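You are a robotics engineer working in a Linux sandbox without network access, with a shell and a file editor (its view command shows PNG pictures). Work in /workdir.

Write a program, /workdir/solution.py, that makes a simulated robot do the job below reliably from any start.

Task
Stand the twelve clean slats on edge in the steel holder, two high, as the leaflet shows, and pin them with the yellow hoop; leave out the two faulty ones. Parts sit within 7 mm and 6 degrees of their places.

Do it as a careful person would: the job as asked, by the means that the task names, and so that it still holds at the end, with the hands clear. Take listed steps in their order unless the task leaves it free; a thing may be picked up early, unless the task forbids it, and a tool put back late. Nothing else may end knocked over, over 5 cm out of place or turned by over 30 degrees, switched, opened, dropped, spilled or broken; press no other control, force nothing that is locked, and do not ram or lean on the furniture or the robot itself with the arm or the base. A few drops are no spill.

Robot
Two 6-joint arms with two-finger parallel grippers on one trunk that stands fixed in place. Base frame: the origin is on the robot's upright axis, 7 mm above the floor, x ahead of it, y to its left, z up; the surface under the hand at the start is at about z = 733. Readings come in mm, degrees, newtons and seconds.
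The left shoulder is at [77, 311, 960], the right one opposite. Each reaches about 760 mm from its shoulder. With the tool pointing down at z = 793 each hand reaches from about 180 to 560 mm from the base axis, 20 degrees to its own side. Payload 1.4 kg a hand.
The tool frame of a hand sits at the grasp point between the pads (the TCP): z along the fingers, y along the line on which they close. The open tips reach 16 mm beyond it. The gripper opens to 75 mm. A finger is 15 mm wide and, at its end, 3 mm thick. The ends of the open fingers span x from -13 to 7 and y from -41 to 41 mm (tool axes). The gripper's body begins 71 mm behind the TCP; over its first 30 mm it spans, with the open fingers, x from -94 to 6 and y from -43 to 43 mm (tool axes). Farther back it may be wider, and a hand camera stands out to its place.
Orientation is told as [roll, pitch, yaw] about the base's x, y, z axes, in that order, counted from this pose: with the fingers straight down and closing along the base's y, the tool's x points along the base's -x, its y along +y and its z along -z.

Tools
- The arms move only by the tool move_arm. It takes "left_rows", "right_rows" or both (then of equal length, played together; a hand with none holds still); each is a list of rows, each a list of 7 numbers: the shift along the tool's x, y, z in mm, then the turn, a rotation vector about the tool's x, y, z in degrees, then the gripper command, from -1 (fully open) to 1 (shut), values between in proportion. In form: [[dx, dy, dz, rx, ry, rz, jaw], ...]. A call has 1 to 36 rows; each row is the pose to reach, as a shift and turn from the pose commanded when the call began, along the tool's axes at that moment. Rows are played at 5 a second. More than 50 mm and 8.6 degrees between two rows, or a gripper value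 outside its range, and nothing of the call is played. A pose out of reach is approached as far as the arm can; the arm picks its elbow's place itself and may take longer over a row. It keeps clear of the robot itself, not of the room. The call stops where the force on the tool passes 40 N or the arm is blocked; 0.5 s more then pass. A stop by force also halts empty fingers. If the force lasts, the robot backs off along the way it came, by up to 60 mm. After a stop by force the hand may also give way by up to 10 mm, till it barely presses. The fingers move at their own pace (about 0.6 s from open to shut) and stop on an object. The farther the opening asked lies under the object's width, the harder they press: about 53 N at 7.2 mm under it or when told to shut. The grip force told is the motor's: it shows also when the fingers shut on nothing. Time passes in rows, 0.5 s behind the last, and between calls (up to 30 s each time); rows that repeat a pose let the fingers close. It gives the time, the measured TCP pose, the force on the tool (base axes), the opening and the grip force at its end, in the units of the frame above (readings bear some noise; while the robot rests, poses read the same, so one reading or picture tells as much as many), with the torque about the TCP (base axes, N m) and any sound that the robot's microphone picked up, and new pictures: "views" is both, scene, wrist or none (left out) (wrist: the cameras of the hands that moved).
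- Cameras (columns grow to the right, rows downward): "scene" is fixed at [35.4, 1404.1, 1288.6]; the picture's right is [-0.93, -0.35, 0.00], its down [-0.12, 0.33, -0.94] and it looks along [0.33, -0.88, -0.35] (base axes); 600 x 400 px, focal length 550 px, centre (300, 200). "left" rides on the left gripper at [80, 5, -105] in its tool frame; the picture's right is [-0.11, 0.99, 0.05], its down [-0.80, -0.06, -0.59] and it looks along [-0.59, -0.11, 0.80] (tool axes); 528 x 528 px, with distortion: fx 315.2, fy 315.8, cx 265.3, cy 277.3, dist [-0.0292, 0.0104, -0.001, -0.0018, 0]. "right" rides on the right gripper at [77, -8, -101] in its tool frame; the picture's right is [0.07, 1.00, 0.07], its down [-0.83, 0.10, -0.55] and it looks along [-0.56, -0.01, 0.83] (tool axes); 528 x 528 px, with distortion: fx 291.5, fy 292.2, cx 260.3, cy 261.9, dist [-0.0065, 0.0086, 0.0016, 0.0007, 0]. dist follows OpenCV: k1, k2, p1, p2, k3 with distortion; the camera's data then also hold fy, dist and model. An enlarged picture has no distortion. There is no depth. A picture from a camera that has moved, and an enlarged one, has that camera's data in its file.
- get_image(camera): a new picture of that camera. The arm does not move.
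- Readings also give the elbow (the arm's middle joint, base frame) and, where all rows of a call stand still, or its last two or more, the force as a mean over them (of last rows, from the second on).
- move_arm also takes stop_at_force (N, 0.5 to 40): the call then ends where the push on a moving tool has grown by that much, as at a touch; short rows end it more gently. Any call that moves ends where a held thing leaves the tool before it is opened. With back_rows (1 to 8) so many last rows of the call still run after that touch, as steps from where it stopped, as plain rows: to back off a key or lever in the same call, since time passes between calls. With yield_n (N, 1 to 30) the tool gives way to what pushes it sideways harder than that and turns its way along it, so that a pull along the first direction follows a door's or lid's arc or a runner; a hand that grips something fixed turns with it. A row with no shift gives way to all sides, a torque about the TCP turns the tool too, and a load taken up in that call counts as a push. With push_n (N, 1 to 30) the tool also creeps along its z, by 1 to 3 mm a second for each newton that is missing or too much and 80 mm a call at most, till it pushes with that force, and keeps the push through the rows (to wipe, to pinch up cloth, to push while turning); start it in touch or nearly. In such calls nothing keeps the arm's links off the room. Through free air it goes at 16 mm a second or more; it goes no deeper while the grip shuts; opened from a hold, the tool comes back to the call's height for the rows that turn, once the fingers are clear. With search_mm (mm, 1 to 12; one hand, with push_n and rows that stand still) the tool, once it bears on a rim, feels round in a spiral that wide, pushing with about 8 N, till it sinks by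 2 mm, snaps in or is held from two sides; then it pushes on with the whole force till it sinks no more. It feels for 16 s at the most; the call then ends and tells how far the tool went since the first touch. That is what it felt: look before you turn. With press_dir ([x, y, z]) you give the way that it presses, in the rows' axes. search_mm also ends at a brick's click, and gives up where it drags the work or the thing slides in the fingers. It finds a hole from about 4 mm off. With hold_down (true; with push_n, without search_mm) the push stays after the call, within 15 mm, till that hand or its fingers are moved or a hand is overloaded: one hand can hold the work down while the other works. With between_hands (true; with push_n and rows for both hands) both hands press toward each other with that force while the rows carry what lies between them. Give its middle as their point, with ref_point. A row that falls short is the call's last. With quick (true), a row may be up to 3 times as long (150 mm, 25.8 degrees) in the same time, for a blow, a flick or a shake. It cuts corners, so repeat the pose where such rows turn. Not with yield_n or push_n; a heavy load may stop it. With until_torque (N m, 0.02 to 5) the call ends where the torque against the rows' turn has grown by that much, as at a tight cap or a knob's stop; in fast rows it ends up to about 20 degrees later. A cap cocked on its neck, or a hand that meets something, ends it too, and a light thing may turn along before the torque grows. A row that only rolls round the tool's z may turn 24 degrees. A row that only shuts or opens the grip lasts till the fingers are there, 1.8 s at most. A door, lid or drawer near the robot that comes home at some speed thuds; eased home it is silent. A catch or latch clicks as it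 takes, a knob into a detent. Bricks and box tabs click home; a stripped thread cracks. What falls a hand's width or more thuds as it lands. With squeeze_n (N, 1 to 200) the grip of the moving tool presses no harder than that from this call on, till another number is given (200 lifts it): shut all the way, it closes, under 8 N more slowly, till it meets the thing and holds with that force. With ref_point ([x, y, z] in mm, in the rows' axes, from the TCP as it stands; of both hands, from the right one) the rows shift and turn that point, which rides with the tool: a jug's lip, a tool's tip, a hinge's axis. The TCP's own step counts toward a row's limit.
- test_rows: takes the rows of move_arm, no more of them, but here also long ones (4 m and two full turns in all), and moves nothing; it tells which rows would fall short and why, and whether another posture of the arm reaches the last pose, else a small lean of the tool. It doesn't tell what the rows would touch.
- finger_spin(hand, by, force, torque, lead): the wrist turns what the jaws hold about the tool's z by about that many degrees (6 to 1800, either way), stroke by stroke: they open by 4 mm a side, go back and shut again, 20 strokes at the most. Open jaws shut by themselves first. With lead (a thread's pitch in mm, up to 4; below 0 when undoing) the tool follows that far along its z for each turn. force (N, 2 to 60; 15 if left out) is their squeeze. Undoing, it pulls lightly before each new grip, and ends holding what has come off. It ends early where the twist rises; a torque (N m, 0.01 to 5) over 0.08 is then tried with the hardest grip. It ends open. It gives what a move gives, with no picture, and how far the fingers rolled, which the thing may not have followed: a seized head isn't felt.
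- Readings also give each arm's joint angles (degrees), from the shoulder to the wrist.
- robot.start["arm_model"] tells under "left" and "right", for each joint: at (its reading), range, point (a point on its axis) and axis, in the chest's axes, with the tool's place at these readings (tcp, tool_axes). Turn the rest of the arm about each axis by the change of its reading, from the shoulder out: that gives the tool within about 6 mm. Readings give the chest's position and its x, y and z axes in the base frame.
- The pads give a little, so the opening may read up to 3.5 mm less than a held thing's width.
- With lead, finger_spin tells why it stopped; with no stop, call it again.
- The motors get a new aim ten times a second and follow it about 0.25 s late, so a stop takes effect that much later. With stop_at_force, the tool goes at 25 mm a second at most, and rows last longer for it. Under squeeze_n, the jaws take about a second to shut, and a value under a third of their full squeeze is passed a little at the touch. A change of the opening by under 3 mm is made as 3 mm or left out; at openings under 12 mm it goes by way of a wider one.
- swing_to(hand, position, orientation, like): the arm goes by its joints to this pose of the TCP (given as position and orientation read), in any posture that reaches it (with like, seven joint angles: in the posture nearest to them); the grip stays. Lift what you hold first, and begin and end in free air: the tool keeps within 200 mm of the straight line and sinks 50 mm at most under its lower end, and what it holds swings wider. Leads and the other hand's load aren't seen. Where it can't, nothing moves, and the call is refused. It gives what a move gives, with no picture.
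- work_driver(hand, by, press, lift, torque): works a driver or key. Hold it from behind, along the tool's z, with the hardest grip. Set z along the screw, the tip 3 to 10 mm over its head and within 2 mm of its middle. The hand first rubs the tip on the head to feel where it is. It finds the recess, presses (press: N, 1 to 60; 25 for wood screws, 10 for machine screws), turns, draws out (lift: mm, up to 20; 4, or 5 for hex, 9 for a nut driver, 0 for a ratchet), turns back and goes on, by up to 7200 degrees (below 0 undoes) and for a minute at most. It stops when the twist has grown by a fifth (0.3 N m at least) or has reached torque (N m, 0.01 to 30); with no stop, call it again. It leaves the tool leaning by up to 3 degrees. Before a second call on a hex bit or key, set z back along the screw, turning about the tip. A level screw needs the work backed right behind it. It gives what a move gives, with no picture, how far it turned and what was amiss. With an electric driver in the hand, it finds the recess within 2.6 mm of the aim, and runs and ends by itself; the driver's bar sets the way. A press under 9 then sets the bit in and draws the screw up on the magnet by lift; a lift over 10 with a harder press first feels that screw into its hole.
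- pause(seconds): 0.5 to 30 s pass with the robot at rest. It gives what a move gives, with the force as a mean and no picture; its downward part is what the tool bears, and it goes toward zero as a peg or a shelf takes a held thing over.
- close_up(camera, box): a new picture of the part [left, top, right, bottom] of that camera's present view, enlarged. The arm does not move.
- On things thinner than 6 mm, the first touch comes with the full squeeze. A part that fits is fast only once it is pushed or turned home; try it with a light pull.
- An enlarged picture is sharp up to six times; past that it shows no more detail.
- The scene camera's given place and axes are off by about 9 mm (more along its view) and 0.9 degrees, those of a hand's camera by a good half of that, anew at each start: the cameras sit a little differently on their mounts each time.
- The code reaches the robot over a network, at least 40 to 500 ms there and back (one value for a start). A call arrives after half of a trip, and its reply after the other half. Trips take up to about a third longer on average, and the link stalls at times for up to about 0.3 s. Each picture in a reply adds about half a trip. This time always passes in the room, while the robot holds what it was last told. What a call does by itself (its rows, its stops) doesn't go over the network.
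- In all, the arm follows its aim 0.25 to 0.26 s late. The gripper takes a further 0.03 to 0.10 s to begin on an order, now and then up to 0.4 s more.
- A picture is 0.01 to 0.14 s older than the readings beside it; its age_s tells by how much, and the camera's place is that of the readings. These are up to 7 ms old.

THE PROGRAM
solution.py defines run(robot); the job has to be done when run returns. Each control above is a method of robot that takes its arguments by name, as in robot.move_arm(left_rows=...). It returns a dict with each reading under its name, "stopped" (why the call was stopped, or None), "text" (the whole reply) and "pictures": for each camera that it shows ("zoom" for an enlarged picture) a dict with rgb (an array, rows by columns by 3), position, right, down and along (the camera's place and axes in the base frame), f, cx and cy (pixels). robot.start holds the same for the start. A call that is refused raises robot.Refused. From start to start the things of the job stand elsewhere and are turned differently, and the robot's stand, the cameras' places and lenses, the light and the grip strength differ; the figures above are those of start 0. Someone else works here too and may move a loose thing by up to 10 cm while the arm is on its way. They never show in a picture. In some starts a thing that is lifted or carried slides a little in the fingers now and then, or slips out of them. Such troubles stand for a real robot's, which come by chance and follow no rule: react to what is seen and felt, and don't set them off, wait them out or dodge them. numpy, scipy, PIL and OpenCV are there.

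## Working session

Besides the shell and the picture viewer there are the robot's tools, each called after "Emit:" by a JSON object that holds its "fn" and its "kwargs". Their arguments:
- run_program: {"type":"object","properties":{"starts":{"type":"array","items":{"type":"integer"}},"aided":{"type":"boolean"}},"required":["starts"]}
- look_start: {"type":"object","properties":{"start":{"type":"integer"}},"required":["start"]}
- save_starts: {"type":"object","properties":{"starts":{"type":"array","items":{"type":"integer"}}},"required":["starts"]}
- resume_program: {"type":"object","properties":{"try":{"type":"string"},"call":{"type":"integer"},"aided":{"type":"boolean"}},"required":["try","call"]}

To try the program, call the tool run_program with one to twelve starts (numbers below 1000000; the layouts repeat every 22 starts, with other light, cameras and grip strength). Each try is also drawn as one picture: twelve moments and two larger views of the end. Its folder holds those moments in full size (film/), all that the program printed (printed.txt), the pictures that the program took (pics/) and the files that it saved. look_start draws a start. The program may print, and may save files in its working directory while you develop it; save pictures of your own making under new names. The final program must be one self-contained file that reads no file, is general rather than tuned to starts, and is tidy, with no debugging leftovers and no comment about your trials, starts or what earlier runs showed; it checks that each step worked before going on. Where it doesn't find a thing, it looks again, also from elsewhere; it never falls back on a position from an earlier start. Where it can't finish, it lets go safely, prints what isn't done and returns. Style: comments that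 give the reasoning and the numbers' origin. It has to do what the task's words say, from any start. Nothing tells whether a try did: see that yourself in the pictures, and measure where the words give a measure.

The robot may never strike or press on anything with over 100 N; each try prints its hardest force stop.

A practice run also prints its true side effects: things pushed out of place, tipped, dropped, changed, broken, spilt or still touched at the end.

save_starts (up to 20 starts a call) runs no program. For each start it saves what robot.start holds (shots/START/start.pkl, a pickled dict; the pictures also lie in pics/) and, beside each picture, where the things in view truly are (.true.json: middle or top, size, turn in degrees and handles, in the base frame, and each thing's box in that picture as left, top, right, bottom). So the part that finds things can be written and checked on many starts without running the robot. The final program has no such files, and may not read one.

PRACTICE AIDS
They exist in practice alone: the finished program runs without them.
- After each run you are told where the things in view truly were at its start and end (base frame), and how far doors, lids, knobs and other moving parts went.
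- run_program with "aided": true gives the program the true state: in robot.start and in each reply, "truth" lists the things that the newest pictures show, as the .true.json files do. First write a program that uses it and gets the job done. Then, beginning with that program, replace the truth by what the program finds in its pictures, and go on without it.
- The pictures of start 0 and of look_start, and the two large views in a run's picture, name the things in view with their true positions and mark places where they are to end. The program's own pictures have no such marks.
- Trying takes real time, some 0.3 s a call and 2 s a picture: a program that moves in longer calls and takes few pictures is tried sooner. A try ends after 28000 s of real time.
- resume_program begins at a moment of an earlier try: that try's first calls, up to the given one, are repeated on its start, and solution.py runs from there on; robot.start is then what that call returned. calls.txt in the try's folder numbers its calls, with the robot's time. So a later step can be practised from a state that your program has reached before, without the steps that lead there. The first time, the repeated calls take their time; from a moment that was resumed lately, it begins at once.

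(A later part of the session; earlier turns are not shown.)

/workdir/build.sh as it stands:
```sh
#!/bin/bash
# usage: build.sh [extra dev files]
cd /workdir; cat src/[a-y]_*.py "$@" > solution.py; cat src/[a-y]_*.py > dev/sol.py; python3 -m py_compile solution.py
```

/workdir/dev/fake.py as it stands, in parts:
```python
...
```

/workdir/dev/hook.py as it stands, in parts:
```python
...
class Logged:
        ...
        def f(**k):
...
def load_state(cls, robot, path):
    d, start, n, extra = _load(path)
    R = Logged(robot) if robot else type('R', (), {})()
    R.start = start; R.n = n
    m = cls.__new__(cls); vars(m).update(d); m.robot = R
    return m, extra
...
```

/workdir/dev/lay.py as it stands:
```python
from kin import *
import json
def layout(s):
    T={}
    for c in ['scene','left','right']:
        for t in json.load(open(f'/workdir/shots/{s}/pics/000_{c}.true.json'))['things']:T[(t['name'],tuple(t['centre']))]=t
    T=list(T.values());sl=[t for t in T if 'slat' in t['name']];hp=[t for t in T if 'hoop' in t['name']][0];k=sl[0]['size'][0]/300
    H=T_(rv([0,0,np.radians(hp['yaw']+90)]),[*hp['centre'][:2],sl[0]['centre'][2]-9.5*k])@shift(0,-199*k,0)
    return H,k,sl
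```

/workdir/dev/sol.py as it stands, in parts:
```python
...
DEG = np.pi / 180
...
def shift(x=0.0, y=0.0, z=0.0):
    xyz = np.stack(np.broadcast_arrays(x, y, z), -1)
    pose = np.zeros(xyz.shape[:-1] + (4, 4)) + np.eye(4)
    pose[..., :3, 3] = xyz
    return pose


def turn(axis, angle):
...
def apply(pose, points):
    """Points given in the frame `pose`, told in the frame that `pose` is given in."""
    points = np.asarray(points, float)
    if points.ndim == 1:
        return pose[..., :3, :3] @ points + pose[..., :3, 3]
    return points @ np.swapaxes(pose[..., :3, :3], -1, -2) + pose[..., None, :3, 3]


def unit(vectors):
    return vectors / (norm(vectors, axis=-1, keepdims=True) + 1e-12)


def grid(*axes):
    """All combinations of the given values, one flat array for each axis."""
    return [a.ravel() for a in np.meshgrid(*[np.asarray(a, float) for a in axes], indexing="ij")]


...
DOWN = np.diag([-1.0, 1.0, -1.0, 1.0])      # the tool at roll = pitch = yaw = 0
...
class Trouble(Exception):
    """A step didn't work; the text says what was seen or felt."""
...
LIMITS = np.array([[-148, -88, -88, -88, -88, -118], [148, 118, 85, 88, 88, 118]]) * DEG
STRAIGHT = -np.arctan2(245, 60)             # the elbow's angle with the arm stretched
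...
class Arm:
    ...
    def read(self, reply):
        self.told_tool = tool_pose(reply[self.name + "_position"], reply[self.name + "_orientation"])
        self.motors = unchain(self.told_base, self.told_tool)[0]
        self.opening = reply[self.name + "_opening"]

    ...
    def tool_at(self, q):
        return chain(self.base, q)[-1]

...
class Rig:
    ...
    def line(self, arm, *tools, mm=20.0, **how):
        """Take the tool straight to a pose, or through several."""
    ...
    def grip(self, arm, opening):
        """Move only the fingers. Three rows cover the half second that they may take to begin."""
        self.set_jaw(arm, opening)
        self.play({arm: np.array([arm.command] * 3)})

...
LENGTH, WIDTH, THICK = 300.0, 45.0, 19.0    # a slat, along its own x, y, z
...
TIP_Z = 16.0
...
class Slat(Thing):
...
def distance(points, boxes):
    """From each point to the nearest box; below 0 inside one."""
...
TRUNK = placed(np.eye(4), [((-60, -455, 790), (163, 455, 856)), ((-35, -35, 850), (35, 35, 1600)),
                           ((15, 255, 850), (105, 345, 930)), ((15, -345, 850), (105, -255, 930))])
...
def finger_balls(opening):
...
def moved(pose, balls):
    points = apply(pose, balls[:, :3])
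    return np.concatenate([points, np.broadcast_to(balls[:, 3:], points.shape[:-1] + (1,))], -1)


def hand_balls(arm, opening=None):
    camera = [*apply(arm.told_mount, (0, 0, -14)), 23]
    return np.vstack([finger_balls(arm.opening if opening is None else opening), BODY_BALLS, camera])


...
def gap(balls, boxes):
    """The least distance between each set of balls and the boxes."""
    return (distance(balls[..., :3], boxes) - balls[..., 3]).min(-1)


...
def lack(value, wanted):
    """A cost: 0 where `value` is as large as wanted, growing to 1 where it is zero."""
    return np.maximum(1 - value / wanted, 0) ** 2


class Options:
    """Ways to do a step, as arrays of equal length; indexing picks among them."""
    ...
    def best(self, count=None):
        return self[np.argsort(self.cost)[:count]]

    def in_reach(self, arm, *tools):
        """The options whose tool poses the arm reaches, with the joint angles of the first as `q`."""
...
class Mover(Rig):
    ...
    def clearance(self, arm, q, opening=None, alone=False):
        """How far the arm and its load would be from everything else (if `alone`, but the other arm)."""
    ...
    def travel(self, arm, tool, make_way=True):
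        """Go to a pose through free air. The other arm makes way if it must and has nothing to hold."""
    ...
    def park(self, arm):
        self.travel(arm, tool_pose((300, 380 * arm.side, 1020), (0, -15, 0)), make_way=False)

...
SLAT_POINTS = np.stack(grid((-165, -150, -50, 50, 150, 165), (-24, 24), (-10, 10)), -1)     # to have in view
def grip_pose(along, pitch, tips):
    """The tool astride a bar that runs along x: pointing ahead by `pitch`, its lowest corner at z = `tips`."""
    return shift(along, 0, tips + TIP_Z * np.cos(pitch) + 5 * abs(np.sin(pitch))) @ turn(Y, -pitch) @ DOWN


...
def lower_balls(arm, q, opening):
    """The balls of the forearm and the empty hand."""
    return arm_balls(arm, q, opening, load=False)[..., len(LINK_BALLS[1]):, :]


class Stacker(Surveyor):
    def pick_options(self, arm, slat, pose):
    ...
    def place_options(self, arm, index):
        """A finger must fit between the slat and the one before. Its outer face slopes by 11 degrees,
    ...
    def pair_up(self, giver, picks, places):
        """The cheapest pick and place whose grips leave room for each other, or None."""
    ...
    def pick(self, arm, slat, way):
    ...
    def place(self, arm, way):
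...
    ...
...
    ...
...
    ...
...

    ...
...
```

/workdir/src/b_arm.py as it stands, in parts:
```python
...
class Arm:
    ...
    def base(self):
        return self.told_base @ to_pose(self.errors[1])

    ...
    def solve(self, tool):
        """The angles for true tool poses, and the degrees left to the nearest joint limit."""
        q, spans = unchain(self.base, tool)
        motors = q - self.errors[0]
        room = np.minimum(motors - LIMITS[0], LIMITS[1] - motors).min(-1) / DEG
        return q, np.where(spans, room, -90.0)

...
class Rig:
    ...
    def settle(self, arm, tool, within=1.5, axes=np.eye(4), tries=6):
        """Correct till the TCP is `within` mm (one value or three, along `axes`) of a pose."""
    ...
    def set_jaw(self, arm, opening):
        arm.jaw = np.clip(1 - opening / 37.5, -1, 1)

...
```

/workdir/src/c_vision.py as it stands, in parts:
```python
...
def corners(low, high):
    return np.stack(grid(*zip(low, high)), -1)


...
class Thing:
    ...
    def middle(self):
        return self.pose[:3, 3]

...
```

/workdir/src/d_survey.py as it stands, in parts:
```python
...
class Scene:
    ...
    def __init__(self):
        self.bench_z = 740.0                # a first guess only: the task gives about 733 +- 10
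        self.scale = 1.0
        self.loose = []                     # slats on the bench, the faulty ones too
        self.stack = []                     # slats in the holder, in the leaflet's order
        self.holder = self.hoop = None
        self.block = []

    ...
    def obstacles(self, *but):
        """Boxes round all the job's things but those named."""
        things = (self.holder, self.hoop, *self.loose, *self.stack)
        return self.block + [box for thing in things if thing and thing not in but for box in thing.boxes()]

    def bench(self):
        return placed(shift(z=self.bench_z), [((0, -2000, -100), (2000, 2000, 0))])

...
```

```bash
        for direction in ((-0.2, -1, 1), (-0.7, -1, 0.7), (0.2, -0.6, 1)):
            self.view_from(self.right, apply(slat.pose, SLAT_POINTS * scene.scale), direction, 270, scene.fixtures())
            was = slat.pose
            found = fit(slat, [self.look(self.right)], spread((10, 0.5, 10), (0.3, 3, 0.3)),
                        screens=scene.fixtures() + hand_boxes(self.left))
            if agreement(found) > 0.3:
                return to_step(inv(self.slot(index)) @ slat.pose @ inv(ON_EDGE))
            slat.pose = was
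        raise Trouble(f"slat {index + 1} doesn't stand in its place")

    def true_up(self, index):
        """Check a slat, and push it home if need be: the hoop's legs pass only 3.5 mm from a tight row."""
        for attempt in range(3):
            off = self.inspect(index)
            if off[X] < -4:
                self.push(index, (-LENGTH / 2, 0, -5), X, 2 + attempt)
            elif -off[Y] + 100 * abs(off[5]) > 1.6 + attempt:
                # Low down, or the slat would tip before it slides.
                self.push(index, (0, -THICK / 2, 6.5 - WIDTH / 2), Y, 2.5 + 2 * attempt)
            else:
                return


EOF
cat > src/h_rake.py <<'EOF'
# ---------------------------------------------------------------------------
# Slats out of a grip's reach: a hand held flat reaches some 150 mm farther, hooks its
# fingertips over the far edge and rakes them in.
# ---------------------------------------------------------------------------

RAKE_STEP, RAKE_STEPS = 12.0, 10
RAKE_HANDS = np.array([turn(Y, -pitch * DEG) @ turn(Z, roll * DEG) @ DOWN @ shift(z=2 - TIP_Z)     # steepest first
                       for pitch, roll in ((35, 0), (45, 90), (45, -90), (55, 90), (55, -90), (63, 105), (63, -105))])


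class Raker(Stacker):

    def strokes(self, arm, slat, pose):
        """All strokes by which the arm can rake a slat that lies at `pose`, and where each leaves it."""
        scene, k = self.scene, self.scene.scale
        foot = arm.base[:3, 3]
        side = -np.sign(apply(inv(pose), foot)[Y])          # of the far edge
        along, slant = grid(np.array([-128, -90, -50, 50, 90, 128]) * k, np.array([-55, -30, 0, 30, 55]) * DEG)
        # Pulled near one end, a slat follows like a trailer: its other end hardly moves sideways.
        ahead, across = RAKE_STEP * np.sin(slant), -RAKE_STEP * side * np.cos(slant)
        swing = across * (1 - 0.3 * abs(np.sin(slant))) / (along + np.sign(along) * LENGTH / 2 * k)
        step = shift(along + ahead, across) @ turn(Z, swing) @ shift(-along)
        poses = np.array([pose @ np.linalg.matrix_power(step, n) for n in range(RAKE_STEPS + 1)])
        tips = (poses @ shift(along, side * (WIDTH / 2 * k + 9), THICK / 2 * k - 2))[..., :3, 3]
        outward = unit((tips - foot) * [1, 1, 0])
        tools = (shift(*np.moveaxis(tips, -1, 0)) @ turn(Z, np.arctan2(outward[..., Y], outward[..., X]))
                 @ RAKE_HANDS[:, None, None])
        boxes = scene.obstacles(slat)
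        room = distance(apply(poses, slat.edges[0][::2] * k), boxes).min(-1)
        good = (arm.solve(tools)[1] > 1) & (room >= min(7, room[0, 0] - 0.5))
        good &= (outward * poses[..., :3, Y]).sum(-1) * side > 0.45
        hand = hand_balls(arm, 0)
        good[good] = gap(moved(tools[good], hand[hand[:, Z] < -15]), boxes + scene.bench()) > 4
        good = np.logical_and.accumulate(good, 1)
        steps, stroke = np.nonzero(good.any(0)[1:])
        steepest = good.argmax(0)[steps + 1, stroke]
        return Options(pose=poses[steps + 1, stroke], tools=tools[steepest, :, stroke], steps=steps + 1,
                       cost=1 + steps / 30 + steepest / 30)

    def plan_raking(self, giver, slat, places):
        """The arm and the first stroke of the shortest way found to get a slat into the giver's reach."""
        k = self.scene.scale
        along = np.array([-125, -80, -35]) * k
        along = along[(abs(along[:, None] - places.along) > 52).any(1)][:2]
        flip, along, pitch = grid((0, np.pi), along, np.array([20, 38]) * DEG)
        grips = turn(Z, flip) @ grip_pose(along, pitch, 0)

        def stretch(poses):
            """How long the arm would have to be for the easiest grip. It is 516 mm long."""
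            tools = poses[:, None] @ grips
            q = giver.solve(tools)[0]
            short = norm((giver.tool_at(q) - tools)[..., :3, 3], axis=-1)
            beyond = np.maximum(abs(q - giver.errors[0]) - LIMITS[1] + 4 * DEG, 0)[..., 3:].sum(-1) / DEG
            return (short + 516 * np.cos((q[..., 2] - STRAIGHT) / 2) + 3 * beyond).min(1)

        plans = [(0.0, 0.0, slat.pose, None)]
        for _ in range(6):
            longer = []
            for _, cost, pose, first in plans:
                for arm in self.arms:
                    strokes = self.strokes(arm, slat, pose)
                    rank = cost + strokes.cost + np.maximum(stretch(strokes.pose) - 470, 0) / 15
                    longer += [(rank[i], cost + strokes.cost[i], strokes.pose[i], first or (arm, strokes[i]))
                               for i in np.argsort(rank)[:60]]
            plans = []
            for plan in sorted(longer, key=lambda plan: plan[0]):       # keep the best that differ
                if len(plans) < 14 and all(abs(apply(plan[2] - kept[2], SLAT_POINTS)).max() > 25 for kept in plans):
                    plans.append(plan)
            for _, _, pose, first in plans[:5]:
                if stretch(pose[None]) < 495 and self.pair_up(giver, self.pick_options(giver, slat, pose), places):
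                    return first
        return plans[0][3] if plans else None

    def rake(self, arm, slat, stroke):
        tools = stroke.tools[:stroke.steps + 1]
        press = np.array([0, 0, -3.0])      # about twice the slat's weight keeps the fingers on the edge
        self.set_jaw(arm, 0)
        self.travel(arm, shift(z=22) @ tools[0] @ shift(z=-25))
        self.line(arm, shift(z=12) @ tools[0])
        self.line(arm, tools[0], force=press)
        self.line(arm, *tools[1:], mm=8, force=press + 2 * unit(tools[-1, :3, 3] - tools[0, :3, 3]))
        slat.pose = stroke.pose
        self.line(arm, shift(z=18) @ tools[-1], shift(z=30) @ tools[-1] @ shift(z=-20), touching=True)
        self.find_again(arm, slat)

    def find_again(self, arm, slat):
        """Look for a slat that has been moved to about its pose."""
        scene = self.scene
        self.view_from(arm, apply(slat.pose, SLAT_POINTS * 1.3), (-0.3, 0, 1), 300, scene.obstacles(*scene.loose))
        view = self.look(arm)
        scene.loose.remove(slat)
        scene.update_slats([view])
        if scene.missing():
            self.look_again(arm)


EOF
cat > src/i_hoop.py <<'EOF'
# ---------------------------------------------------------------------------
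# The hoop
# ---------------------------------------------------------------------------

class Pinner(Raker):

    def hoop_place(self, lift):
        """The hoop's pose with its legs' ends `lift` mm over the holes."""
        return self.scene.holder.pose @ shift(z=(BEARER_Z + LEG_LENGTH) * self.scene.scale + lift)

    def hoop_grips(self, arm):
        """Grips on the sleeve, from any side of it, with which the arm reaches the whole way."""
        scene = self.scene
        along, pitch, roll = grid((0, -20), np.arange(0, 61, 5) * DEG, np.arange(-60, 61, 5) * DEG)
        grip = turn(X, roll) @ shift(along) @ turn(Y, -pitch) @ DOWN @ shift(z=-4)
        over = self.hoop_place(125)
        poses = (scene.hoop.pose, shift(z=60) @ scene.hoop.pose, self.offset(0, 130, 0) @ over,
                 self.offset(0, -25, -15) @ over, self.offset(0, -25, 0) @ self.hoop_place(-25))
        options = Options(grip=grip, cost=pitch ** 2 + roll ** 2 + abs(along) / 100)
        options = options.in_reach(arm, *[pose @ grip for pose in poses])
        balls = lower_balls(arm, options.q, 45)
        return options[(gap(balls, scene.obstacles(scene.hoop)) > 10) & (gap(balls[:, -1:], scene.obstacles()) > 8)].best()

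    def measure_hoop(self, arm, directions):
        """Views of the hoop by the arm that doesn't handle it."""
        hoop, views = self.scene.hoop, []
        for direction in directions:
            points = apply(hoop.pose, hoop.balls[:, :3] * hoop.scale * 1.1)
            self.view_from(arm, points, direction, 270, self.scene.obstacles(hoop))
            views.append(self.look(arm, points))
        return views

    def pin(self):
        scene, arm, eye, hoop, k = self.scene, self.left, self.right, self.scene.hoop, self.scene.scale
        fit(hoop, self.measure_hoop(arm, [(-0.5, 1, 1), (-1, 0.2, 1)]), spread((5, 8, 2), (3, 1, 1)),
            screens=scene.obstacles(hoop))
        tool = hoop.pose @ self.hoop_grips(arm).grip[0]
        self.set_jaw(arm, 45)
        self.travel(arm, tool @ shift(z=-50))
        self.settle(arm, tool, (3, 1.5, 2), tool, 4)
        self.shut_on(arm, 2 * SLEEVE_RADIUS)
        arm.held, arm.in_hand = hoop, inv(arm.tool) @ hoop.pose
        arm.in_hand[Y, 3] = 0
        self.line(arm, shift(z=60) @ tool, mm=8, touching=True)
        self.park(eye)
        grip, over = inv(arm.in_hand), self.hoop_place(125)
        self.line(arm, shift(z=over[Z, 3] - hoop.middle[Z]) @ tool, self.offset(0, 110, 0) @ over @ grip,
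                  self.offset(0, -25, -10) @ over @ grip, self.offset(0, -12, 0) @ self.hoop_place(15) @ grip)
        self.settle(arm, self.offset(0, -3, 0) @ self.hoop_place(8) @ grip, 3)
        hoop.pose = arm.tool @ arm.in_hand
        views = self.measure_hoop(eye, [(-1, -0.8, 0.7), (0.3, -1, 0.7)])
        fit(scene.holder, views, spread((2, 2, 0.1), (0.01, 0.01, 0.3)), (3, 2), hoop.boxes())
        self.measure_held(arm, views)
        grip = inv(arm.in_hand)
        self.settle(arm, self.hoop_place(4) @ grip, (1, 1, 2), scene.holder.pose)
        print('miss', to_step(inv(self.hoop_place(4) @ shift(z=-150)) @ arm.tool @ arm.in_hand @ shift(z=-150)) / spread(1, 1))
        self.line(arm, self.hoop_place(-12) @ grip, mm=4, touching=True)
        print('miss', to_step(inv(self.hoop_place(0) @ shift(z=-150)) @ arm.tool @ arm.in_hand @ shift(z=-150)) / spread(1, 1))
        self.line(arm, self.hoop_place(-30) @ grip, mm=5, touching=True)
        print('miss', to_step(inv(self.hoop_place(0) @ shift(z=-150)) @ arm.tool @ arm.in_hand @ shift(z=-150)) / spread(1, 1))
        hoop.pose = arm.tool @ arm.in_hand
        self.grip(arm, 45)
        arm.held = None
        self.line(arm, arm.tool @ shift(z=-50))
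        self.look(eye)


EOF
cat > src/j_job.py <<'EOF'
# ---------------------------------------------------------------------------
# The job
# ---------------------------------------------------------------------------

class Job(Pinner):

    def clean_slats(self):
        """Knots cover 15 % of a faulty slat's top and stain 40 %; a clean one shows under 1 %."""
        return [slat for slat in self.scene.loose if slat.flaw < 0.05]

    def choose(self):
        """The giving arm, the slat, and how to pick it up and place it; or None after raking one nearer.

        Each hand fills the three places of a layer that are nearer to it, with slats from the other side.
        """
        scene, index = self.scene, len(self.scene.stack)
        for giver in self.arms[::-1] if index % 6 < 3 else self.arms:
            places = self.place_options(self.other(giver), index)
            aside = {slat: (apply(inv(scene.holder.pose), slat.middle)[Y] - 80) * giver.side
                     for slat in self.clean_slats()}
            own = [slat for slat in aside if aside[slat] > 0 and len(places)]
            pairs = {slat: self.pair_up(giver, self.pick_options(giver, slat, slat.pose), places) for slat in own}
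            # Near ones first: that clears the bench under the way of the others.
            costs = {slat: pair[0].cost + pair[1].cost + aside[slat] / 100 for slat, pair in pairs.items() if pair}
            if costs:
                slat = min(costs, key=costs.get)
                return giver, slat, *pairs[slat]
            for slat in sorted(own, key=lambda slat: norm(slat.middle - giver.base[:3, 3])):
                first = self.plan_raking(giver, slat, places)
                if first:
                    return self.rake(first[0], slat, first[1])
        raise Trouble("no clean slat is within reach")

    def add_slat(self):
        for _ in range(15):
            chosen = self.choose()
            if chosen:
                giver, slat, pick, place = chosen
                self.pick(giver, slat, pick)
                self.hand_over(giver, place.grip)
                self.place(self.other(giver), place)
                return self.true_up(len(self.scene.stack) - 1)
        raise Trouble("raking brings no slat within reach")


def run(robot):
    job = Job(robot, Scene())
    job.survey()
    while len(job.scene.stack) < 12:
        job.add_slat()
    job.pin()
    for arm in job.arms:
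        job.park(arm)
EOF
cat > dev/fake.py <<'EOF'
# offline planning check with perfect motion and perception
import sys,pickle,time
exec(open('/workdir/dev/sol.py').read()+open('/workdir/dev/hook.py').read())
from lay import layout
class Fake(Job):
    minclear=99;moves=0
    def follow(s,paths,mm=36,force=None,touching=False):
        for arm,p in paths.items():
            if mm>30:s.minclear=min(s.minclear,s.clearance(arm,p).min())
            q=p[-1];arm.motors=q-arm.errors[0]-arm.sag(q);arm.told_tool=chain(arm.told_base,arm.motors)[-1];s.moves+=1
            if not arm.held:arm.opening=37.5*(1-arm.jaw)
    def grip(s,arm,o):s.set_jaw(arm,o);arm.opening=o
    def shut_on(s,arm,w):s.set_jaw(arm,0);arm.opening=w*s.scene.scale
    def look(s,arm,around=None):
        v=View(arm,s.robot.start['pictures'][arm.name],arm.told_mount);v.clear[:]=0;return v
    def measure_held(s,arm,views):arm.held.pose=arm.tool@arm.in_hand;return True
    def inspect(s,i):
        sl=s.scene.stack[i];s.view_from(s.right,apply(sl.pose,SLAT_POINTS),(-.2,-1,1),270,s.scene.fixtures());return to_step(inv(s.slot(i))@sl.pose@inv(ON_EDGE))
    def push(s,i,*a):Job.push(s,i,*a);s.scene.stack[i].pose=s.slot(i)@ON_EDGE;s.out.append('push')
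    def find_again(s,arm,slat):s.view_from(arm,apply(slat.pose,SLAT_POINTS*1.3),(-.3,0,1),300)
    def rake(s,arm,slat,st):s.out.append(f'R{arm.name[0]}{st.steps}');Job.rake(s,arm,slat,st)
    def pick(s,arm,slat,w):s.out.append(f'[{arm.name[0]}{w.along:.0f}s{w.spare:.0f}');Job.pick(s,arm,slat,w)
    def place(s,arm,w):s.out.append(f'{w.along:.0f}]');Job.place(s,arm,w)
def make(n,seed=0):
    rng=np.random.default_rng(n+seed*100)
    class R:start=pickle.load(open(f'/workdir/shots/{n}/start.pkl','rb'))
    j=Fake(R,Scene());sc=j.scene;H,k,sl=layout(n);D=shift(rng.normal()*8*(seed>0));H=D@H;j.out=[]
    for a in j.arms:a.errors[0,3:]=rng.normal(size=3)*2.5*DEG*(seed>0)
    sc.scale=k;sc.bench_z=H[2,3];sc.holder=Holder(H,k);sc.hoop=Hoop(H@shift(0,199*k,160*k),k);sc.block=placed(sc.hoop.pose,[BLOCK_BOX],k)
    for t in sl:
        s=Slat(D@shift(*t['centre'])@turn(Z,t['yaw']*DEG),k);s.flaw=0 if 'clean' in t['name'] else .2;sc.loose.append(s)
    return j
if __name__=='__main__':
  seed=int(sys.argv[1])
  for n in map(int,sys.argv[2:]):
    j=make(n,seed);t=time.time();res='ok'
    try:
        for a in j.arms:j.park(a)
        while len(j.scene.stack)<12:j.add_slat()
        j.pin()
    except Trouble as e:res=f'TROUBLE {len(j.scene.stack)} {e} @'+'>'.join(f.name for f in _tb.extract_tb(e.__traceback__)[1:])
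    except Exception:res=_tb.format_exc()[-500:]
    print(n,res,f'{time.time()-t:.0f}s mv{j.moves} clr{j.minclear:.0f}',' '.join(j.out),flush=True)
EOF
./build.sh; cd dev; export OMP_NUM_THREADS=1 OPENBLAS_NUM_THREADS=1; (python3 fake.py 0 0 1 2 3 4 5 > /tmp/f1 & python3 fake.py 0 6 7 8 13 19 20 > /tmp/f2; wait); grep -hv '^miss' /tmp/f1 /tmp/f2
```

```text
0 ok 13s mv236 clr0 [r19s16 -29] [r29s46 -19] [r19s23 -29] [l-29s36 19] [l-29s14 19] [l124s10 0] [r29s41 -19] [r29s127 -19] Rr2 [r48s71 -10] [l-29s47 19] [l-29s206 19] Rl5 Rl5 [l29s14 -19]
1 TROUBLE 11 no clean slat is within reach @add_slat>choose 11s mv195 clr8 [r20s14 -30] [r20s39 -30] [r20s14 -30] [l30s13 -20] [l20s13 -30] [l30s28 -20] [r30s23 -20] [r20s130 -30] [l20s55 -30] [l-40s176 10] Rl10 [l-50s16 0]
2 ok 12s mv228 clr4 [r31s15 -21] [r31s30 -21] [r31s21 -21] [l31s17 -21] [l124s15 0] [l31s28 -21] [r-31s26 21] [r-124s135 -10] Rr10 [r31s43 -21] [l31s62 -21] [l31s159 -21] Rl3 [l31s15 -21]
3 TROUBLE 10 no clean slat is within reach @add_slat>choose 9s mv172 clr14 [r20s22 -30] [r20s35 -30] [r20s23 -30] [l30s14 -20] [l20s24 -30] [l20s22 -30] [r20s34 -30] [r10s143 -41] [l20s50 -30] [l-30s211 20]
4 TROUBLE 11 no clean slat is within reach @add_slat>choose 11s mv200 clr8 [r21s13 -31] [r21s16 -31] [r21s27 -31] [l21s19 -31] [l31s21 -21] [l31s20 -21] [r21s31 -31] [r21s134 -31] Rr3 Rr7 [r31s45 -21] [l-31s53 21] [l-41s207 10]
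5 TROUBLE 10 no clean slat is within reach @add_slat>choose 9s mv172 clr15 [r21s25 -21] [r21s33 -21] [r-127s14 -11] [l21s21 -21] [l-42s12 11] [l21s24 -21] [r21s27 -21] [r21s100 -21] [l11s47 -42] [l-42s229 0]
6 TROUBLE 11 no clean slat is within reach @add_slat>choose 10s mv208 clr-6 [r-41s26 10] [r-30s18 20] [r20s21 -30] [l20s20 -30] [l20s31 -30] [l20s7 -30] [r-30s35 20] [r-51s133 0] [l10s18 -41] [l10s176 -41] Rl6 Rl2 Rl2 [l41s19 -20]
7 ok 10s mv229 clr5 [r19s31 -28] [r19s30 -28] [r19s20 -28] [l-28s26 19] [l28s20 -19] [l-28s28 19] [r9s26 -37] [r-65s140 -9] Rr8 [r37s79 -28] [l121s8 0] [l-28s182 19] Rl5 [l-56s16 0]
8 TROUBLE 11 no clean slat is within reach @add_slat>choose 14s mv194 clr8 [r-42s17 10] [r21s15 -31] [r21s29 -31] [l31s15 -21] [l21s26 -31] [l31s28 -21] [r21s34 -31] [r-73s132 -21] [l21s72 -31] [l-73s210 -10] Rl9 [l-31s12 21]
13 TROUBLE 11 no clean slat is within reach @add_slat>choose 10s mv193 clr8 [r21s20 -31] [r21s18 -31] [r21s35 -31] [l21s12 -31] [l-31s31 21] [l-31s16 21] [r21s37 -31] [r10s156 -41] Rr7 [r41s40 -31] [l-31s84 21] [l-41s237 10]
19 TROUBLE 11 no clean slat is within reach @add_slat>choose 10s mv193 clr0 [r29s15 -20] [r29s43 -20] [r20s20 -29] [l-39s13 10] [l29s39 -20] [l29s15 -20] [r-29s25 20] [r-39s134 10] Rr9 [r88s19 -10] [l20s75 -29] [l-49s132 0]
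20 TROUBLE 11 no clean slat is within reach @add_slat>choose 10s mv201 clr-19 [r19s14 -28] [r-28s43 19] [r28s35 -19] [l76s19 -19] [l19s36 -28] [l19s27 -28] [r28s28 -19] [r28s141 -19] [l19s57 -28] Rl4 [l48s192 -10] Rl9 [l-48s20 0]
```

```bash
cd /workdir/dev && cat > c5.py <<'EOF'
from fake import *
j=make(3);a=j.right;sc=j.scene
hand=hand_balls(a,0);hand=hand[hand[:,2]<-15]
for pitch in (35,40,45,50,55,60,65,70):
  print(pitch,end=': ')
  for roll in (0,45,60,75,90,105,113):
    T=turn(Y,-pitch*DEG)@turn(Z,roll*DEG)@DOWN@shift(z=-14);r=np.arange(500,800,2.)
    ok=a.solve(shift(60+r,-300,740+17)@T)[1]>1;b=moved(T,hand)
    print(f'{roll}:{r[ok].max():.0f}/{(b[:,2]-b[:,3]).min()+17:.0f}',end='  ')
  print()
for n in range(22):
    j=make(n);sc=j.scene
    for s in sc.loose:
        if abs(s.pose[1,0])>.75:
            d=[]
            for a in j.arms:
                side=-np.sign(apply(inv(s.pose),a.base[:3,3])[1]);P=apply(s.pose,[(x*sc.scale,side*(22.5*sc.scale+9),0) for x in (-128,-90,-50,0,50,90,128)])
                d.append(norm((P-a.base[:3,3])[:,:2],axis=1))
            d=np.array(d);i=d.min(1).argmin()
            if d.min()>675:print(n,'lr'[i],d[i].round().astype(int),d[1-i].min().round())
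EOF
python3 c5.py
```

```text
35: 0:636/38  45:646/36  60:654/35  75:662/35  90:672/35  105:680/32  113:686/30  
40: 0:656/32  45:666/34  60:672/33  75:680/33  90:690/33  105:698/29  113:702/27  
45: 0:676/18  45:684/31  60:690/31  75:698/31  90:704/31  105:712/26  113:716/24  
50: 0:694/5  45:702/29  60:706/28  75:712/28  90:718/28  105:726/23  113:730/17  
55: 0:710/-9  45:716/18  60:720/26  75:726/25  90:730/25  105:736/15  113:740/7  
60: 0:724/-23  45:728/5  60:732/23  75:736/23  90:740/23  105:744/6  113:746/-3  
65: 0:736/-36  45:740/-7  60:742/12  75:744/16  90:748/15  105:750/-4  113:752/-13  
70: 0:746/-50  45:748/-19  60:748/0  75:750/8  90:752/6  105:752/-13  113:754/-22  
1 l [705 699 695 694 696 700 706] 997.0
2 r [717 709 703 698 697 700 704] 737.0
3 l [718 709 703 698 696 698 701] 858.0
3 r [697 699 703 711 723 735 748] 711.0
4 l [740 731 723 717 715 716 719] 888.0
4 r [698 691 685 682 682 685 690] 779.0
5 r [711 701 693 685 682 683 686] 763.0
6 l [731 762 795 837 879 914 948] 741.0
8 l [679 688 700 718 739 758 778] 948.0
8 r [724 719 716 717 720 726 734] 781.0
9 r [676 679 684 692 704 715 728] 740.0
11 r [739 731 725 720 720 722 727] 812.0
12 r [710 708 707 710 716 723 732] 724.0
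13 l [747 738 730 724 722 723 726] 788.0
14 l [705 697 689 683 680 681 683] 699.0
15 l [706 697 690 685 685 687 692] 769.0
15 r [717 710 704 702 703 707 713] 771.0
16 l [717 738 762 793 826 854 882] 743.0
18 l [731 729 728 730 736 743 751] 900.0
19 r [762 750 738 726 718 713 711] 899.0
20 l [706 707 709 715 724 733 744] 1082.0
20 r [737 736 737 742 749 757 766] 878.0
```

```bash
cd /workdir && cat > dev/ed.py <<'EOF'
def sub(p,a,b):
    p='/workdir/'+p;s=open(p).read();assert s.count(a)>=1,(p,a);open(p,'w').write(s.replace(a,b))
def between(p,a,b,new):
    p='/workdir/'+p;s=open(p).read();i=s.index(a);j=s.index(b,i+1) if b else len(s);open(p,'w').write(s[:i]+new+s[j:])
EOF
cd dev && python3 - <<'EOF'
from ed import *
p='src/h_rake.py'
between(p,'RAKE_STEP, RAKE','    def rake(self','''RAKE_STEP, RAKE_STEPS = 14.0, 12
# Pitch, roll, and how far the tips pass the edge, surest first. Beyond 42 degrees of pitch the
# hand lies on its side, or its camera would touch the bench.
RAKE_HANDS = np.array([(35, 0, 9)] + [(pitch, side * 85, hook) for side in (1, -1)
                                      for pitch, hook in ((45, 9), (55, 9), (62, 9), (66, 5), (66, -2), (66, -12))])


class Raker(Stacker):

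    def strokes(self, arm, pose, boxes):
        """All strokes by which the arm can rake a slat that lies at `pose`, and where each leaves it."""
        k, foot = self.scene.scale, arm.base[:3, 3]
        side = -np.sign(apply(inv(pose), foot)[Y])          # of the far edge
        along, slant = grid(np.array([-125, -90, -50, 50, 90, 125]) * k, np.array([-45, -22, 0, 22, 45]) * DEG)
        # Pulled near one end, a slat follows like a trailer: its other end hardly moves sideways.
        ahead, across = RAKE_STEP * np.sin(slant), -RAKE_STEP * side * np.cos(slant)
        swing = across * (1 - 0.3 * abs(np.sin(slant))) / (along + np.sign(along) * LENGTH / 2 * k)
        step = shift(along + ahead, across) @ turn(Z, swing) @ shift(-along)
        poses = np.array([pose @ np.linalg.matrix_power(step, n) for n in range(RAKE_STEPS + 1)])
        pitch, roll, hook = RAKE_HANDS.T[..., None, None]
        tips = (poses @ shift(along, side * (WIDTH / 2 * k + hook), THICK / 2 * k - 2))[..., :3, 3]
        outward = unit((tips - foot) * [1, 1, 0])
        tools = (shift(*np.moveaxis(tips, -1, 0)) @ turn(Z, np.arctan2(outward[..., Y], outward[..., X]))
                 @ turn(Y, -pitch * DEG) @ turn(Z, roll * DEG) @ DOWN @ shift(z=2 - TIP_Z))
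        room = distance(apply(poses, Slat.edges[0][::2] * k), boxes).min(-1)
        good = (arm.solve(tools)[1] > 1) & (room >= min(10, room[0, 0] - 0.5))
        good &= (outward * poses[..., :3, Y]).sum(-1) * side > 0.45
        good &= (hook > 0) | (np.arange(RAKE_STEPS + 1)[:, None] < 3)       # on the bare top the tips soon slide off
        good = np.logical_and.accumulate(good, 1)
        hand = hand_balls(arm, 0)
        good[good] = gap(moved(tools[good], hand[hand[:, Z] < -25]), boxes + self.scene.bench()) > 3
        effort = np.where(np.logical_and.accumulate(good, 1), pitch / 100 + (9 - hook) / 4, np.inf)
        steps, stroke = np.nonzero(np.isfinite(effort.min(0)))
        return Options(poses=np.swapaxes(poses, 0, 1)[stroke], pose=poses[steps, stroke], steps=steps,
                       tools=tools[effort.argmin(0)[steps, stroke], :, stroke],
                       cost=0.6 + steps / 30 + effort.min(0)[steps, stroke] + abs(slant[stroke]) / 2)[steps > 0]

    def plan_raking(self, giver, slat, places, most):
        """A list of at `most` so many (arm, stroke) that get a slat into the giver's reach, or None."""
        along = np.array([-115, -75, -35]) * self.scene.scale
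        along = along[(abs(along[:, None] - places.along) > 52).any(1)][:2]
        flip, along, pitch = grid((0, np.pi), along, np.array([20, 35]) * DEG)
        grips = turn(Z, flip) @ grip_pose(along, pitch, 0)
        boxes = [box for box in self.scene.obstacles(slat) if norm(box[0][:3, 3] - slat.middle) < 600]

        def stretch(poses):
            """How long the arm would have to be for the easiest grip. It is 516 mm long."""
            tools = poses[:, None] @ grips
            q = giver.solve(tools)[0]
            short = norm((giver.tool_at(q) - tools)[..., :3, 3], axis=-1)
            beyond = np.maximum(abs(q - giver.errors[0]) - LIMITS[1] + 4 * DEG, 0)[..., 3:].sum(-1) / DEG
            return (short + 516 * np.cos((q[..., 2] - STRAIGHT) / 2) + 3 * beyond).min(1)

        plans = [(0.0, 0.0, slat.pose, [])]
        for _ in range(most):
            longer = []
            for _, cost, pose, before in plans:
                for arm in self.arms:
                    strokes = self.strokes(arm, pose, boxes)
                    rank = cost + strokes.cost + np.maximum(stretch(strokes.pose) - 460, 0) / 15
                    longer += [(rank[i], cost + strokes.cost[i], strokes.pose[i], before + [(arm, strokes[i])])
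                               for i in np.argsort(rank)[:60]]
            plans = []
            for plan in sorted(longer, key=lambda plan: plan[0]):       # keep the best that differ
                if len(plans) < 10 and all(abs(apply(plan[2] - kept[2], SLAT_POINTS)).max() > 25 for kept in plans):
                    plans.append(plan)
            for _, _, pose, plan in plans[:5]:
                if stretch(pose[None]) < 490 and self.pair_up(giver, self.pick_options(giver, slat, pose), places):
                    return plan
        return None

    def bring_nearer(self, giver, slat, places):
        """Do the next step that brings a slat into the giver's reach, if there is one."""
        scene = self.scene
        plan = self.plan_raking(giver, slat, places, 2)
        if not plan:
            loose, scene.loose = scene.loose, [slat]
            plan = self.plan_raking(giver, slat, places, 5)
            scene.loose = loose
            if not plan:
                return False
            swept = [box for _, stroke in plan for pose in stroke.poses[stroke.steps::-2]
                     for box in Slat(pose, scene.scale).boxes()]
            for other in loose:
                if other is not slat and gap(moved(other.pose, other.balls * scene.scale), swept) < 10:
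                    return self.set_aside(giver, other, swept)
        self.rake(plan[0][0], slat, plan[0][1])
        return True

    def set_aside(self, arm, slat, swept):
        """Lay a slat as near by as it can be while well clear of the boxes `swept`."""
        scene = self.scene
        x, y, angle = grid(np.arange(-100, 41, 20), np.arange(-300, 301, 20), np.arange(-30, 31, 15) * DEG)
        poses = shift(x, y) @ slat.pose @ turn(Z, angle)
        balls = moved(poses, slat.balls * scene.scale)
        # No slat starts nearer to the bench's front edge than 200 mm before the holder; it's at 290.
        good = (gap(balls, scene.obstacles(slat)) > 25) & (apply(inv(scene.holder.pose), balls[..., :3])[..., X].min(1) > -215)
        good &= (gap(balls + [0, 0, 60, 0], TRUNK) > 15) & (gap(balls, swept) > 25)
        cost = np.hypot(x, y) + 150 * abs(angle) + 400 * lack(gap(balls, swept), 70)
        home = slat.pose
        if not self.shift_slat(arm, slat, Options(pose=poses, cost=cost)[good].best(150).pose):
            return False
        scene.borrowed.append((slat.flaw, home))
        return True

    def shift_slat(self, arm, slat, poses):
        """Carry a slat to the first of the poses that the arm can lay it at, if there is one."""
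        picks = self.pick_options(arm, slat, slat.pose)
        for pose in poses:
            tools = pose @ inv(slat.pose) @ picks.tool
            ways = picks[:].in_reach(arm, tools, tools @ shift(z=-50))
            ways = ways[gap(lower_balls(arm, ways.q, 60), self.scene.obstacles(slat) + TRUNK) > 3].best()
            if len(ways):
                tool = pose @ inv(slat.pose) @ ways.tool[0]
                self.pick(arm, slat, ways[0])
                self.lay_down(arm, tool, pose)
                return True
        return False

    def lay_down(self, arm, tool, pose):
        slat = arm.held
        self.travel(arm, shift(z=12) @ tool @ shift(z=-25))
        self.line(arm, tool, mm=10, touching=True)
        self.grip(arm, arm.opening + 12)
        arm.held, slat.pose, slat.lying = None, pose, True
        self.scene.loose.append(slat)
        self.line(arm, tool @ shift(z=-50))
        self.find_again(arm, slat)

''')
between('src/j_job.py','                first = self.plan_raking','        raise Trouble("no clean','''                if self.bring_nearer(giver, slat, places):
                    return None
''')
sub('src/j_job.py','''

def run(robot):''','''
    def put_back(self):
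        """Return the faulty slats that had to make way."""
        scene = self.scene
        while scene.borrowed:
            share, home = scene.borrowed[-1]
            faulty = [slat for slat in scene.loose if slat not in self.clean_slats()]
            if share > 0.05 and faulty:
                slat = min(faulty, key=lambda slat: norm(slat.middle - home[:3, 3]))
                arm = min(self.arms, key=lambda arm: norm(arm.base[:3, 3] - home[:3, 3]))
                self.shift_slat(arm, slat, [home, home @ turn(Z, np.pi)])
            scene.borrowed.pop()


def run(robot):''')
sub('src/j_job.py','''    job.pin()
''','''    job.pin()
    job.put_back()
''')
sub('src/d_survey.py','''        self.holder = self.hoop = None
''','''        self.borrowed = []                  # the flaw and first pose of slats that were set aside
        self.holder = self.hoop = None
''')
sub('dev/fake.py',"        j.pin()\n","        j.pin();j.put_back()\n")
sub('dev/fake.py',"    def place(s","    def lay_down(s,arm,t,p):s.out.append(f'lay{norm(p[:3,3]-arm.held.middle):.0f}]');Job.lay_down(s,arm,t,p)\n    def place(s")
sub('dev/fake.py',"if mm>30:s.minclear=min(s.minclear,s.clearance(arm,p).min())","""if mm>30:
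                c=s.clearance(arm,p);s.minclear=min(s.minclear,c.min())
                if c.min()<5:s.out.append(f'!{c[0]:.0f}/{c.min():.0f}/{c[-1]:.0f}')""")
sub('dev/fake.py',"' '.join(j.out),flush","re.sub(r'\\[[lr]-?[0-5]?\\ds\\d\\d+ -?[0-5]?\\d\\] ?','.',' '.join(j.out)),flush")
sub('dev/fake.py',"import sys,","import re,sys,")
EOF
cat > fk.sh <<'EOF'
#!/bin/bash
cd /workdir; cat src/[a-y]_*.py > dev/sol.py; cd dev; export OMP_NUM_THREADS=1 OPENBLAS_NUM_THREADS=1; (python3 fake.py $1 $(seq 0 10) > /tmp/f1 & python3 fake.py $1 $(seq 11 21) > /tmp/f2; wait); grep -hv '^miss' /tmp/f1 /tmp/f2
EOF
chmod +x fk.sh; ./fk.sh 0
```

```text
0 ok 13s mv246 clr8 .....[l124s10 0] ..Rr2 ...[l0s122 lay85] Rl8 .[l0s142 lay85]
1 ok 12s mv247 clr8 ........[r0s98 lay122] Rr7 ...Rl10 [l60s27 -10] [r0s194 lay122]
2 ok 14s mv243 clr4 ....[l124s15 0] ..[r-124s135 !4/4/39 -10] [r0s130 lay102] Rr9 ...Rl3 .[r0s200 lay102]
3 TROUBLE 11 no clean slat is within reach @add_slat>choose 10s mv204 clr8 ..........[l0s130 lay117] Rl9 .
4 ok 13s mv264 clr0 ........[r0s122 lay102] Rr8 ...[l0s153 lay100] Rl9 !183/0/0 .[l0s149 lay100] [r0s192 lay102]
5 ok 12s mv265 clr8 ..[r-127s14 -11] .....[r0s112 lay141] Rr8 ...[l0s107 lay171] Rl8 .[l0s180 lay171] [r0s191 lay141]
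6 ok 12s mv264 clr-6 .....[l20s7 !52/-6/-6 -30] ..[r0s142 lay100] Rr12 !133/-5/-5 [r-61s58 -10] ..[l0s127 lay128] Rl7 .[l0s164 lay128] [r0s182 lay100]
7 ok 10s mv229 clr4 .......[r-65s140 -9] Rr7 .[l121s8 0] .Rl6 !4/4/117 .
8 ok 14s mv246 clr0 .......[r-73s132 -21] [r-10s135 lay100] Rr10 !140/0/0 ..[l-73s210 0] Rl10 [l63s17 -10] [r-10s176 lay100]
9 ok 10s mv232 clr8 .....[l122s11 -9] ..Rr7 ...Rl5 .
10 ok 11s mv224 clr-4 ....[l50s8 !101/-4/-4 !96/-4/-4 0] ...Rr6 ...[l-119s29 0]
11 ok 12s mv249 clr-17 ..[r-139s12 -11] .....Rr11 !41/-17/-17 ...[l0s132 lay165] Rl7 .[l0s153 lay165]
12 ok 13s mv263 clr0 ........[r0s119 lay89] Rr9 !142/0/0 ...[l0s103 lay40] Rl4 .[l0s83 lay40] [r0s216 lay89]
13 ok 13s mv247 clr0 ........Rr6 ...[l0s132 lay126] Rl9 !202/0/0 .[l0s202 lay126]
14 ok 14s mv240 clr1 .....[l29s29 !73/1/1 -20] .....[l0s123 lay72] Rl8 .[l0s181 lay72]
15 ok 18s mv277 clr7 ........[r-11s154 lay181] Rr8 Rr5 ...[l0s154 lay184] Rl8 Rl6 .[l0s168 lay184] [r-11s227 lay181]
16 TROUBLE 11 no clean slat is within reach @add_slat>choose 14s mv195 clr-3 ...[l20s19 !31/-3/29 -30] ......Rl6 .
17 ok 13s mv236 clr-1 ...[l-30s18 !65/-1/34 20] ....Rr4 ...Rl3 Rl4 .
18 ok 12s mv264 clr0 ........[r0s103 lay134] Rr7 ...[l0s135 lay152] Rl10 !49/0/0 .[l0s28 lay152] [r0s163 lay134]
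19 ok 12s mv253 clr-5 ........Rr12 !66/-5/-5 Rr2 ...[l0s112 lay134] Rl7 .[l0s51 lay134]
20 ok 11s mv237 clr-5 ...[l76s19 -19] ....Rr10 !32/-5/-5 ..Rl4 .Rl9 !44/0/0 .
21 ok 14s mv262 clr12 ........[r0s99 lay89] Rr6 ...[l0s111 lay126] Rl6 .[l0s125 lay126] [r0s82 lay89]
```

```bash
cd /workdir/dev && cat > c6.py <<'EOF'
from fake import *
def top(j,extra=()):
    im=np.full((500,900,3),255,np.uint8);f=lambda P:np.c_[450-P[:,1]/2,500-P[:,0]/2].astype(np.int32)
    for b,c in[(b,(0,0,0)) for b in j.scene.obstacles()+TRUNK]+[(b,(0,0,255)) for b in extra]:
        cv2.polylines(im,[cv2.convexHull(f(apply(b[0],corners(-b[1],b[1]))))],True,c)
    return im
if __name__=='__main__':
  ims=[]
  for n in (3,16):
    j=make(n);sc=j.scene
    for a in j.arms:j.park(a)
    while len(sc.stack)<8:j.add_slat()
    s=min(j.clean_slats(),key=lambda s:s.middle[1]);pl=j.place_options(j.left,8)
    L=sc.loose;sc.loose=[s];p=j.plan_raking(j.right,s,pl,5);sc.loose=L
    print(n,p and [(a.name,st.steps) for a,st in p]);ims.append(top(j,[b for a,st in p or [] for b in Slat(st.pose,sc.scale).boxes()]))
  cv2.imwrite('../m.png',np.hstack(ims))
EOF
python3 c6.py
```

```text
3 None
16 None
```

View /workdir/m.png

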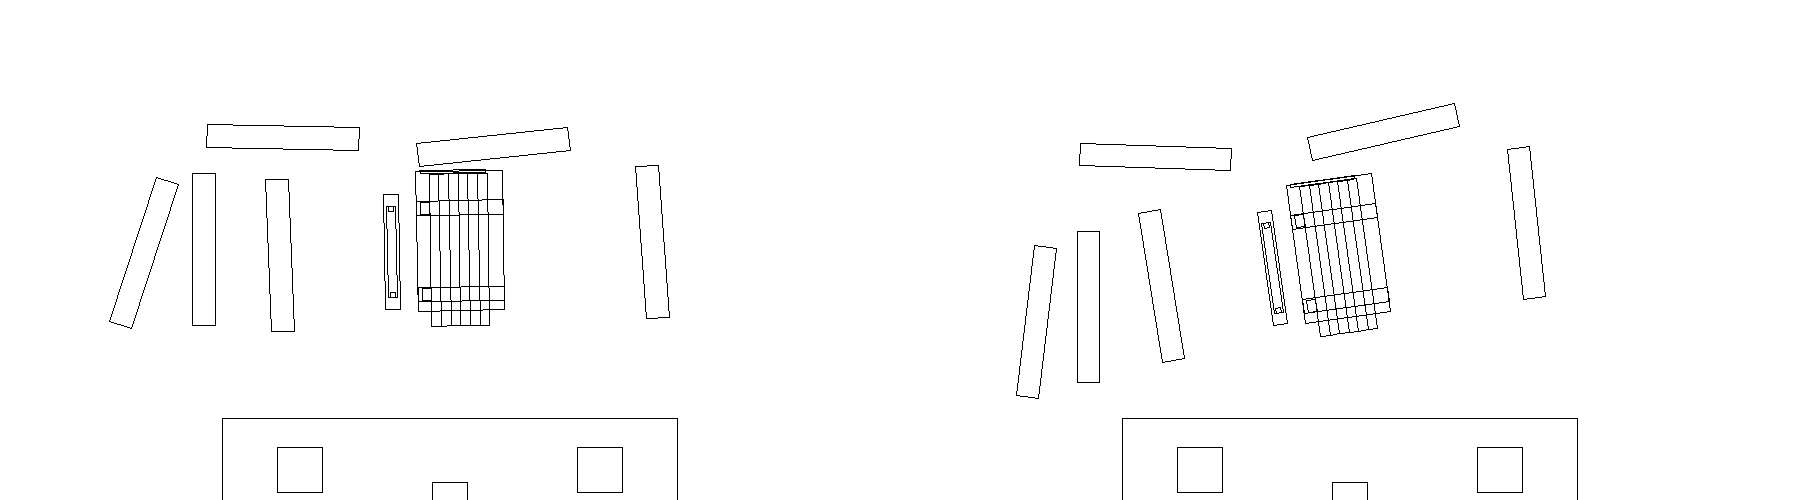

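```bash
cd /workdir && cat > dev/r3.py <<'EOF'
def run(robot):
    m,_=load_state(Job,robot,'/workdir/runs/011_start0/state_67.pkl');sc=m.scene;k=sc.scale;R=m.robot
    def tr(s):
        R.get_image(camera='right');t=min([t for t in R.truth if 'slat' in t['name']],key=lambda t:norm(t['centre']+np.array([9.5,-1,-2])-s.middle));return t['centre'],t['yaw'],t['tilt'],t['foot_top_z']
    def upd(s):
        t=tr(s);s.pose=shift(*(t[0]+np.array([9.5,-1,-2])))@turn(Z,t[1]%180*DEG);return t[:2]
    arm=m.right
    s=min(sc.loose,key=lambda s:norm(s.middle[:2]-[640,-150]));print(s.middle,upd(s))
    for a,y,pitch,roll,w,P,ang,d in[(-70,0,42,0,0,4,180,40),(-110,0,42,0,0,4,90,20),(-70,15,60,90,18,4,0,40),(-70,15,60,90,18,4,180,40),(-110,15,60,90,18,4,90,20),(-70,0,60,90,0,8,0,40),(-70,0,45,25,0,4,180,40),(-70,0,48,45,0,4,0,40)]:
      try:
        m.set_jaw(arm,w)
        p=apply(s.pose,(a,y,9.5*k));b=np.arctan2(p[1]+300,p[0]-60)
        T=turn(Z,b)@turn(Y,-pitch*DEG)@turn(Z,roll*DEG)@DOWN
        if w:
            fb=apply(T,[(0,w/2,16),(0,-w/2,16)]);T=shift(*(p-fb[fb[:,2].argmax()]))@T
        else:
            fb=moved(T,finger_balls(0));i=np.argmin(fb[:,2]-fb[:,3]);T=shift(*(p-fb[i,:3]+[0,0,fb[i,3]]))@T
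        m.travel(arm,shift(z=25)@T);m.settle(arm,shift(z=3)@T,2,tries=3);F=np.array([0,0,-P]);m.line(arm,T,force=F);t0=arm.tool
        v=s.pose[:3,:3]@[np.cos(ang*DEG),np.sin(ang*DEG),0]*d;p0=s.pose
        m.line(arm,shift(*v)@T,mm=8,force=F+unit(v)*.5*(P+1));t1=arm.tool
        r=upd(s);m.line(arm,shift(z=30)@t1)
        print(a,pitch,roll,w,P,'z',(t0[2,3]-T[2,3]).round(1),(t1[2,3]-T[2,3]).round(1),'v',v,'hand',(t1-t0)[:3,3],'slat pt',apply(s.pose,(a,y,0))-apply(p0,(a,y,0)),r)
      except Trouble as e:print(e)
EOF
./build.sh dev/hook.py dev/r3.py
```

```text
(no output)
```

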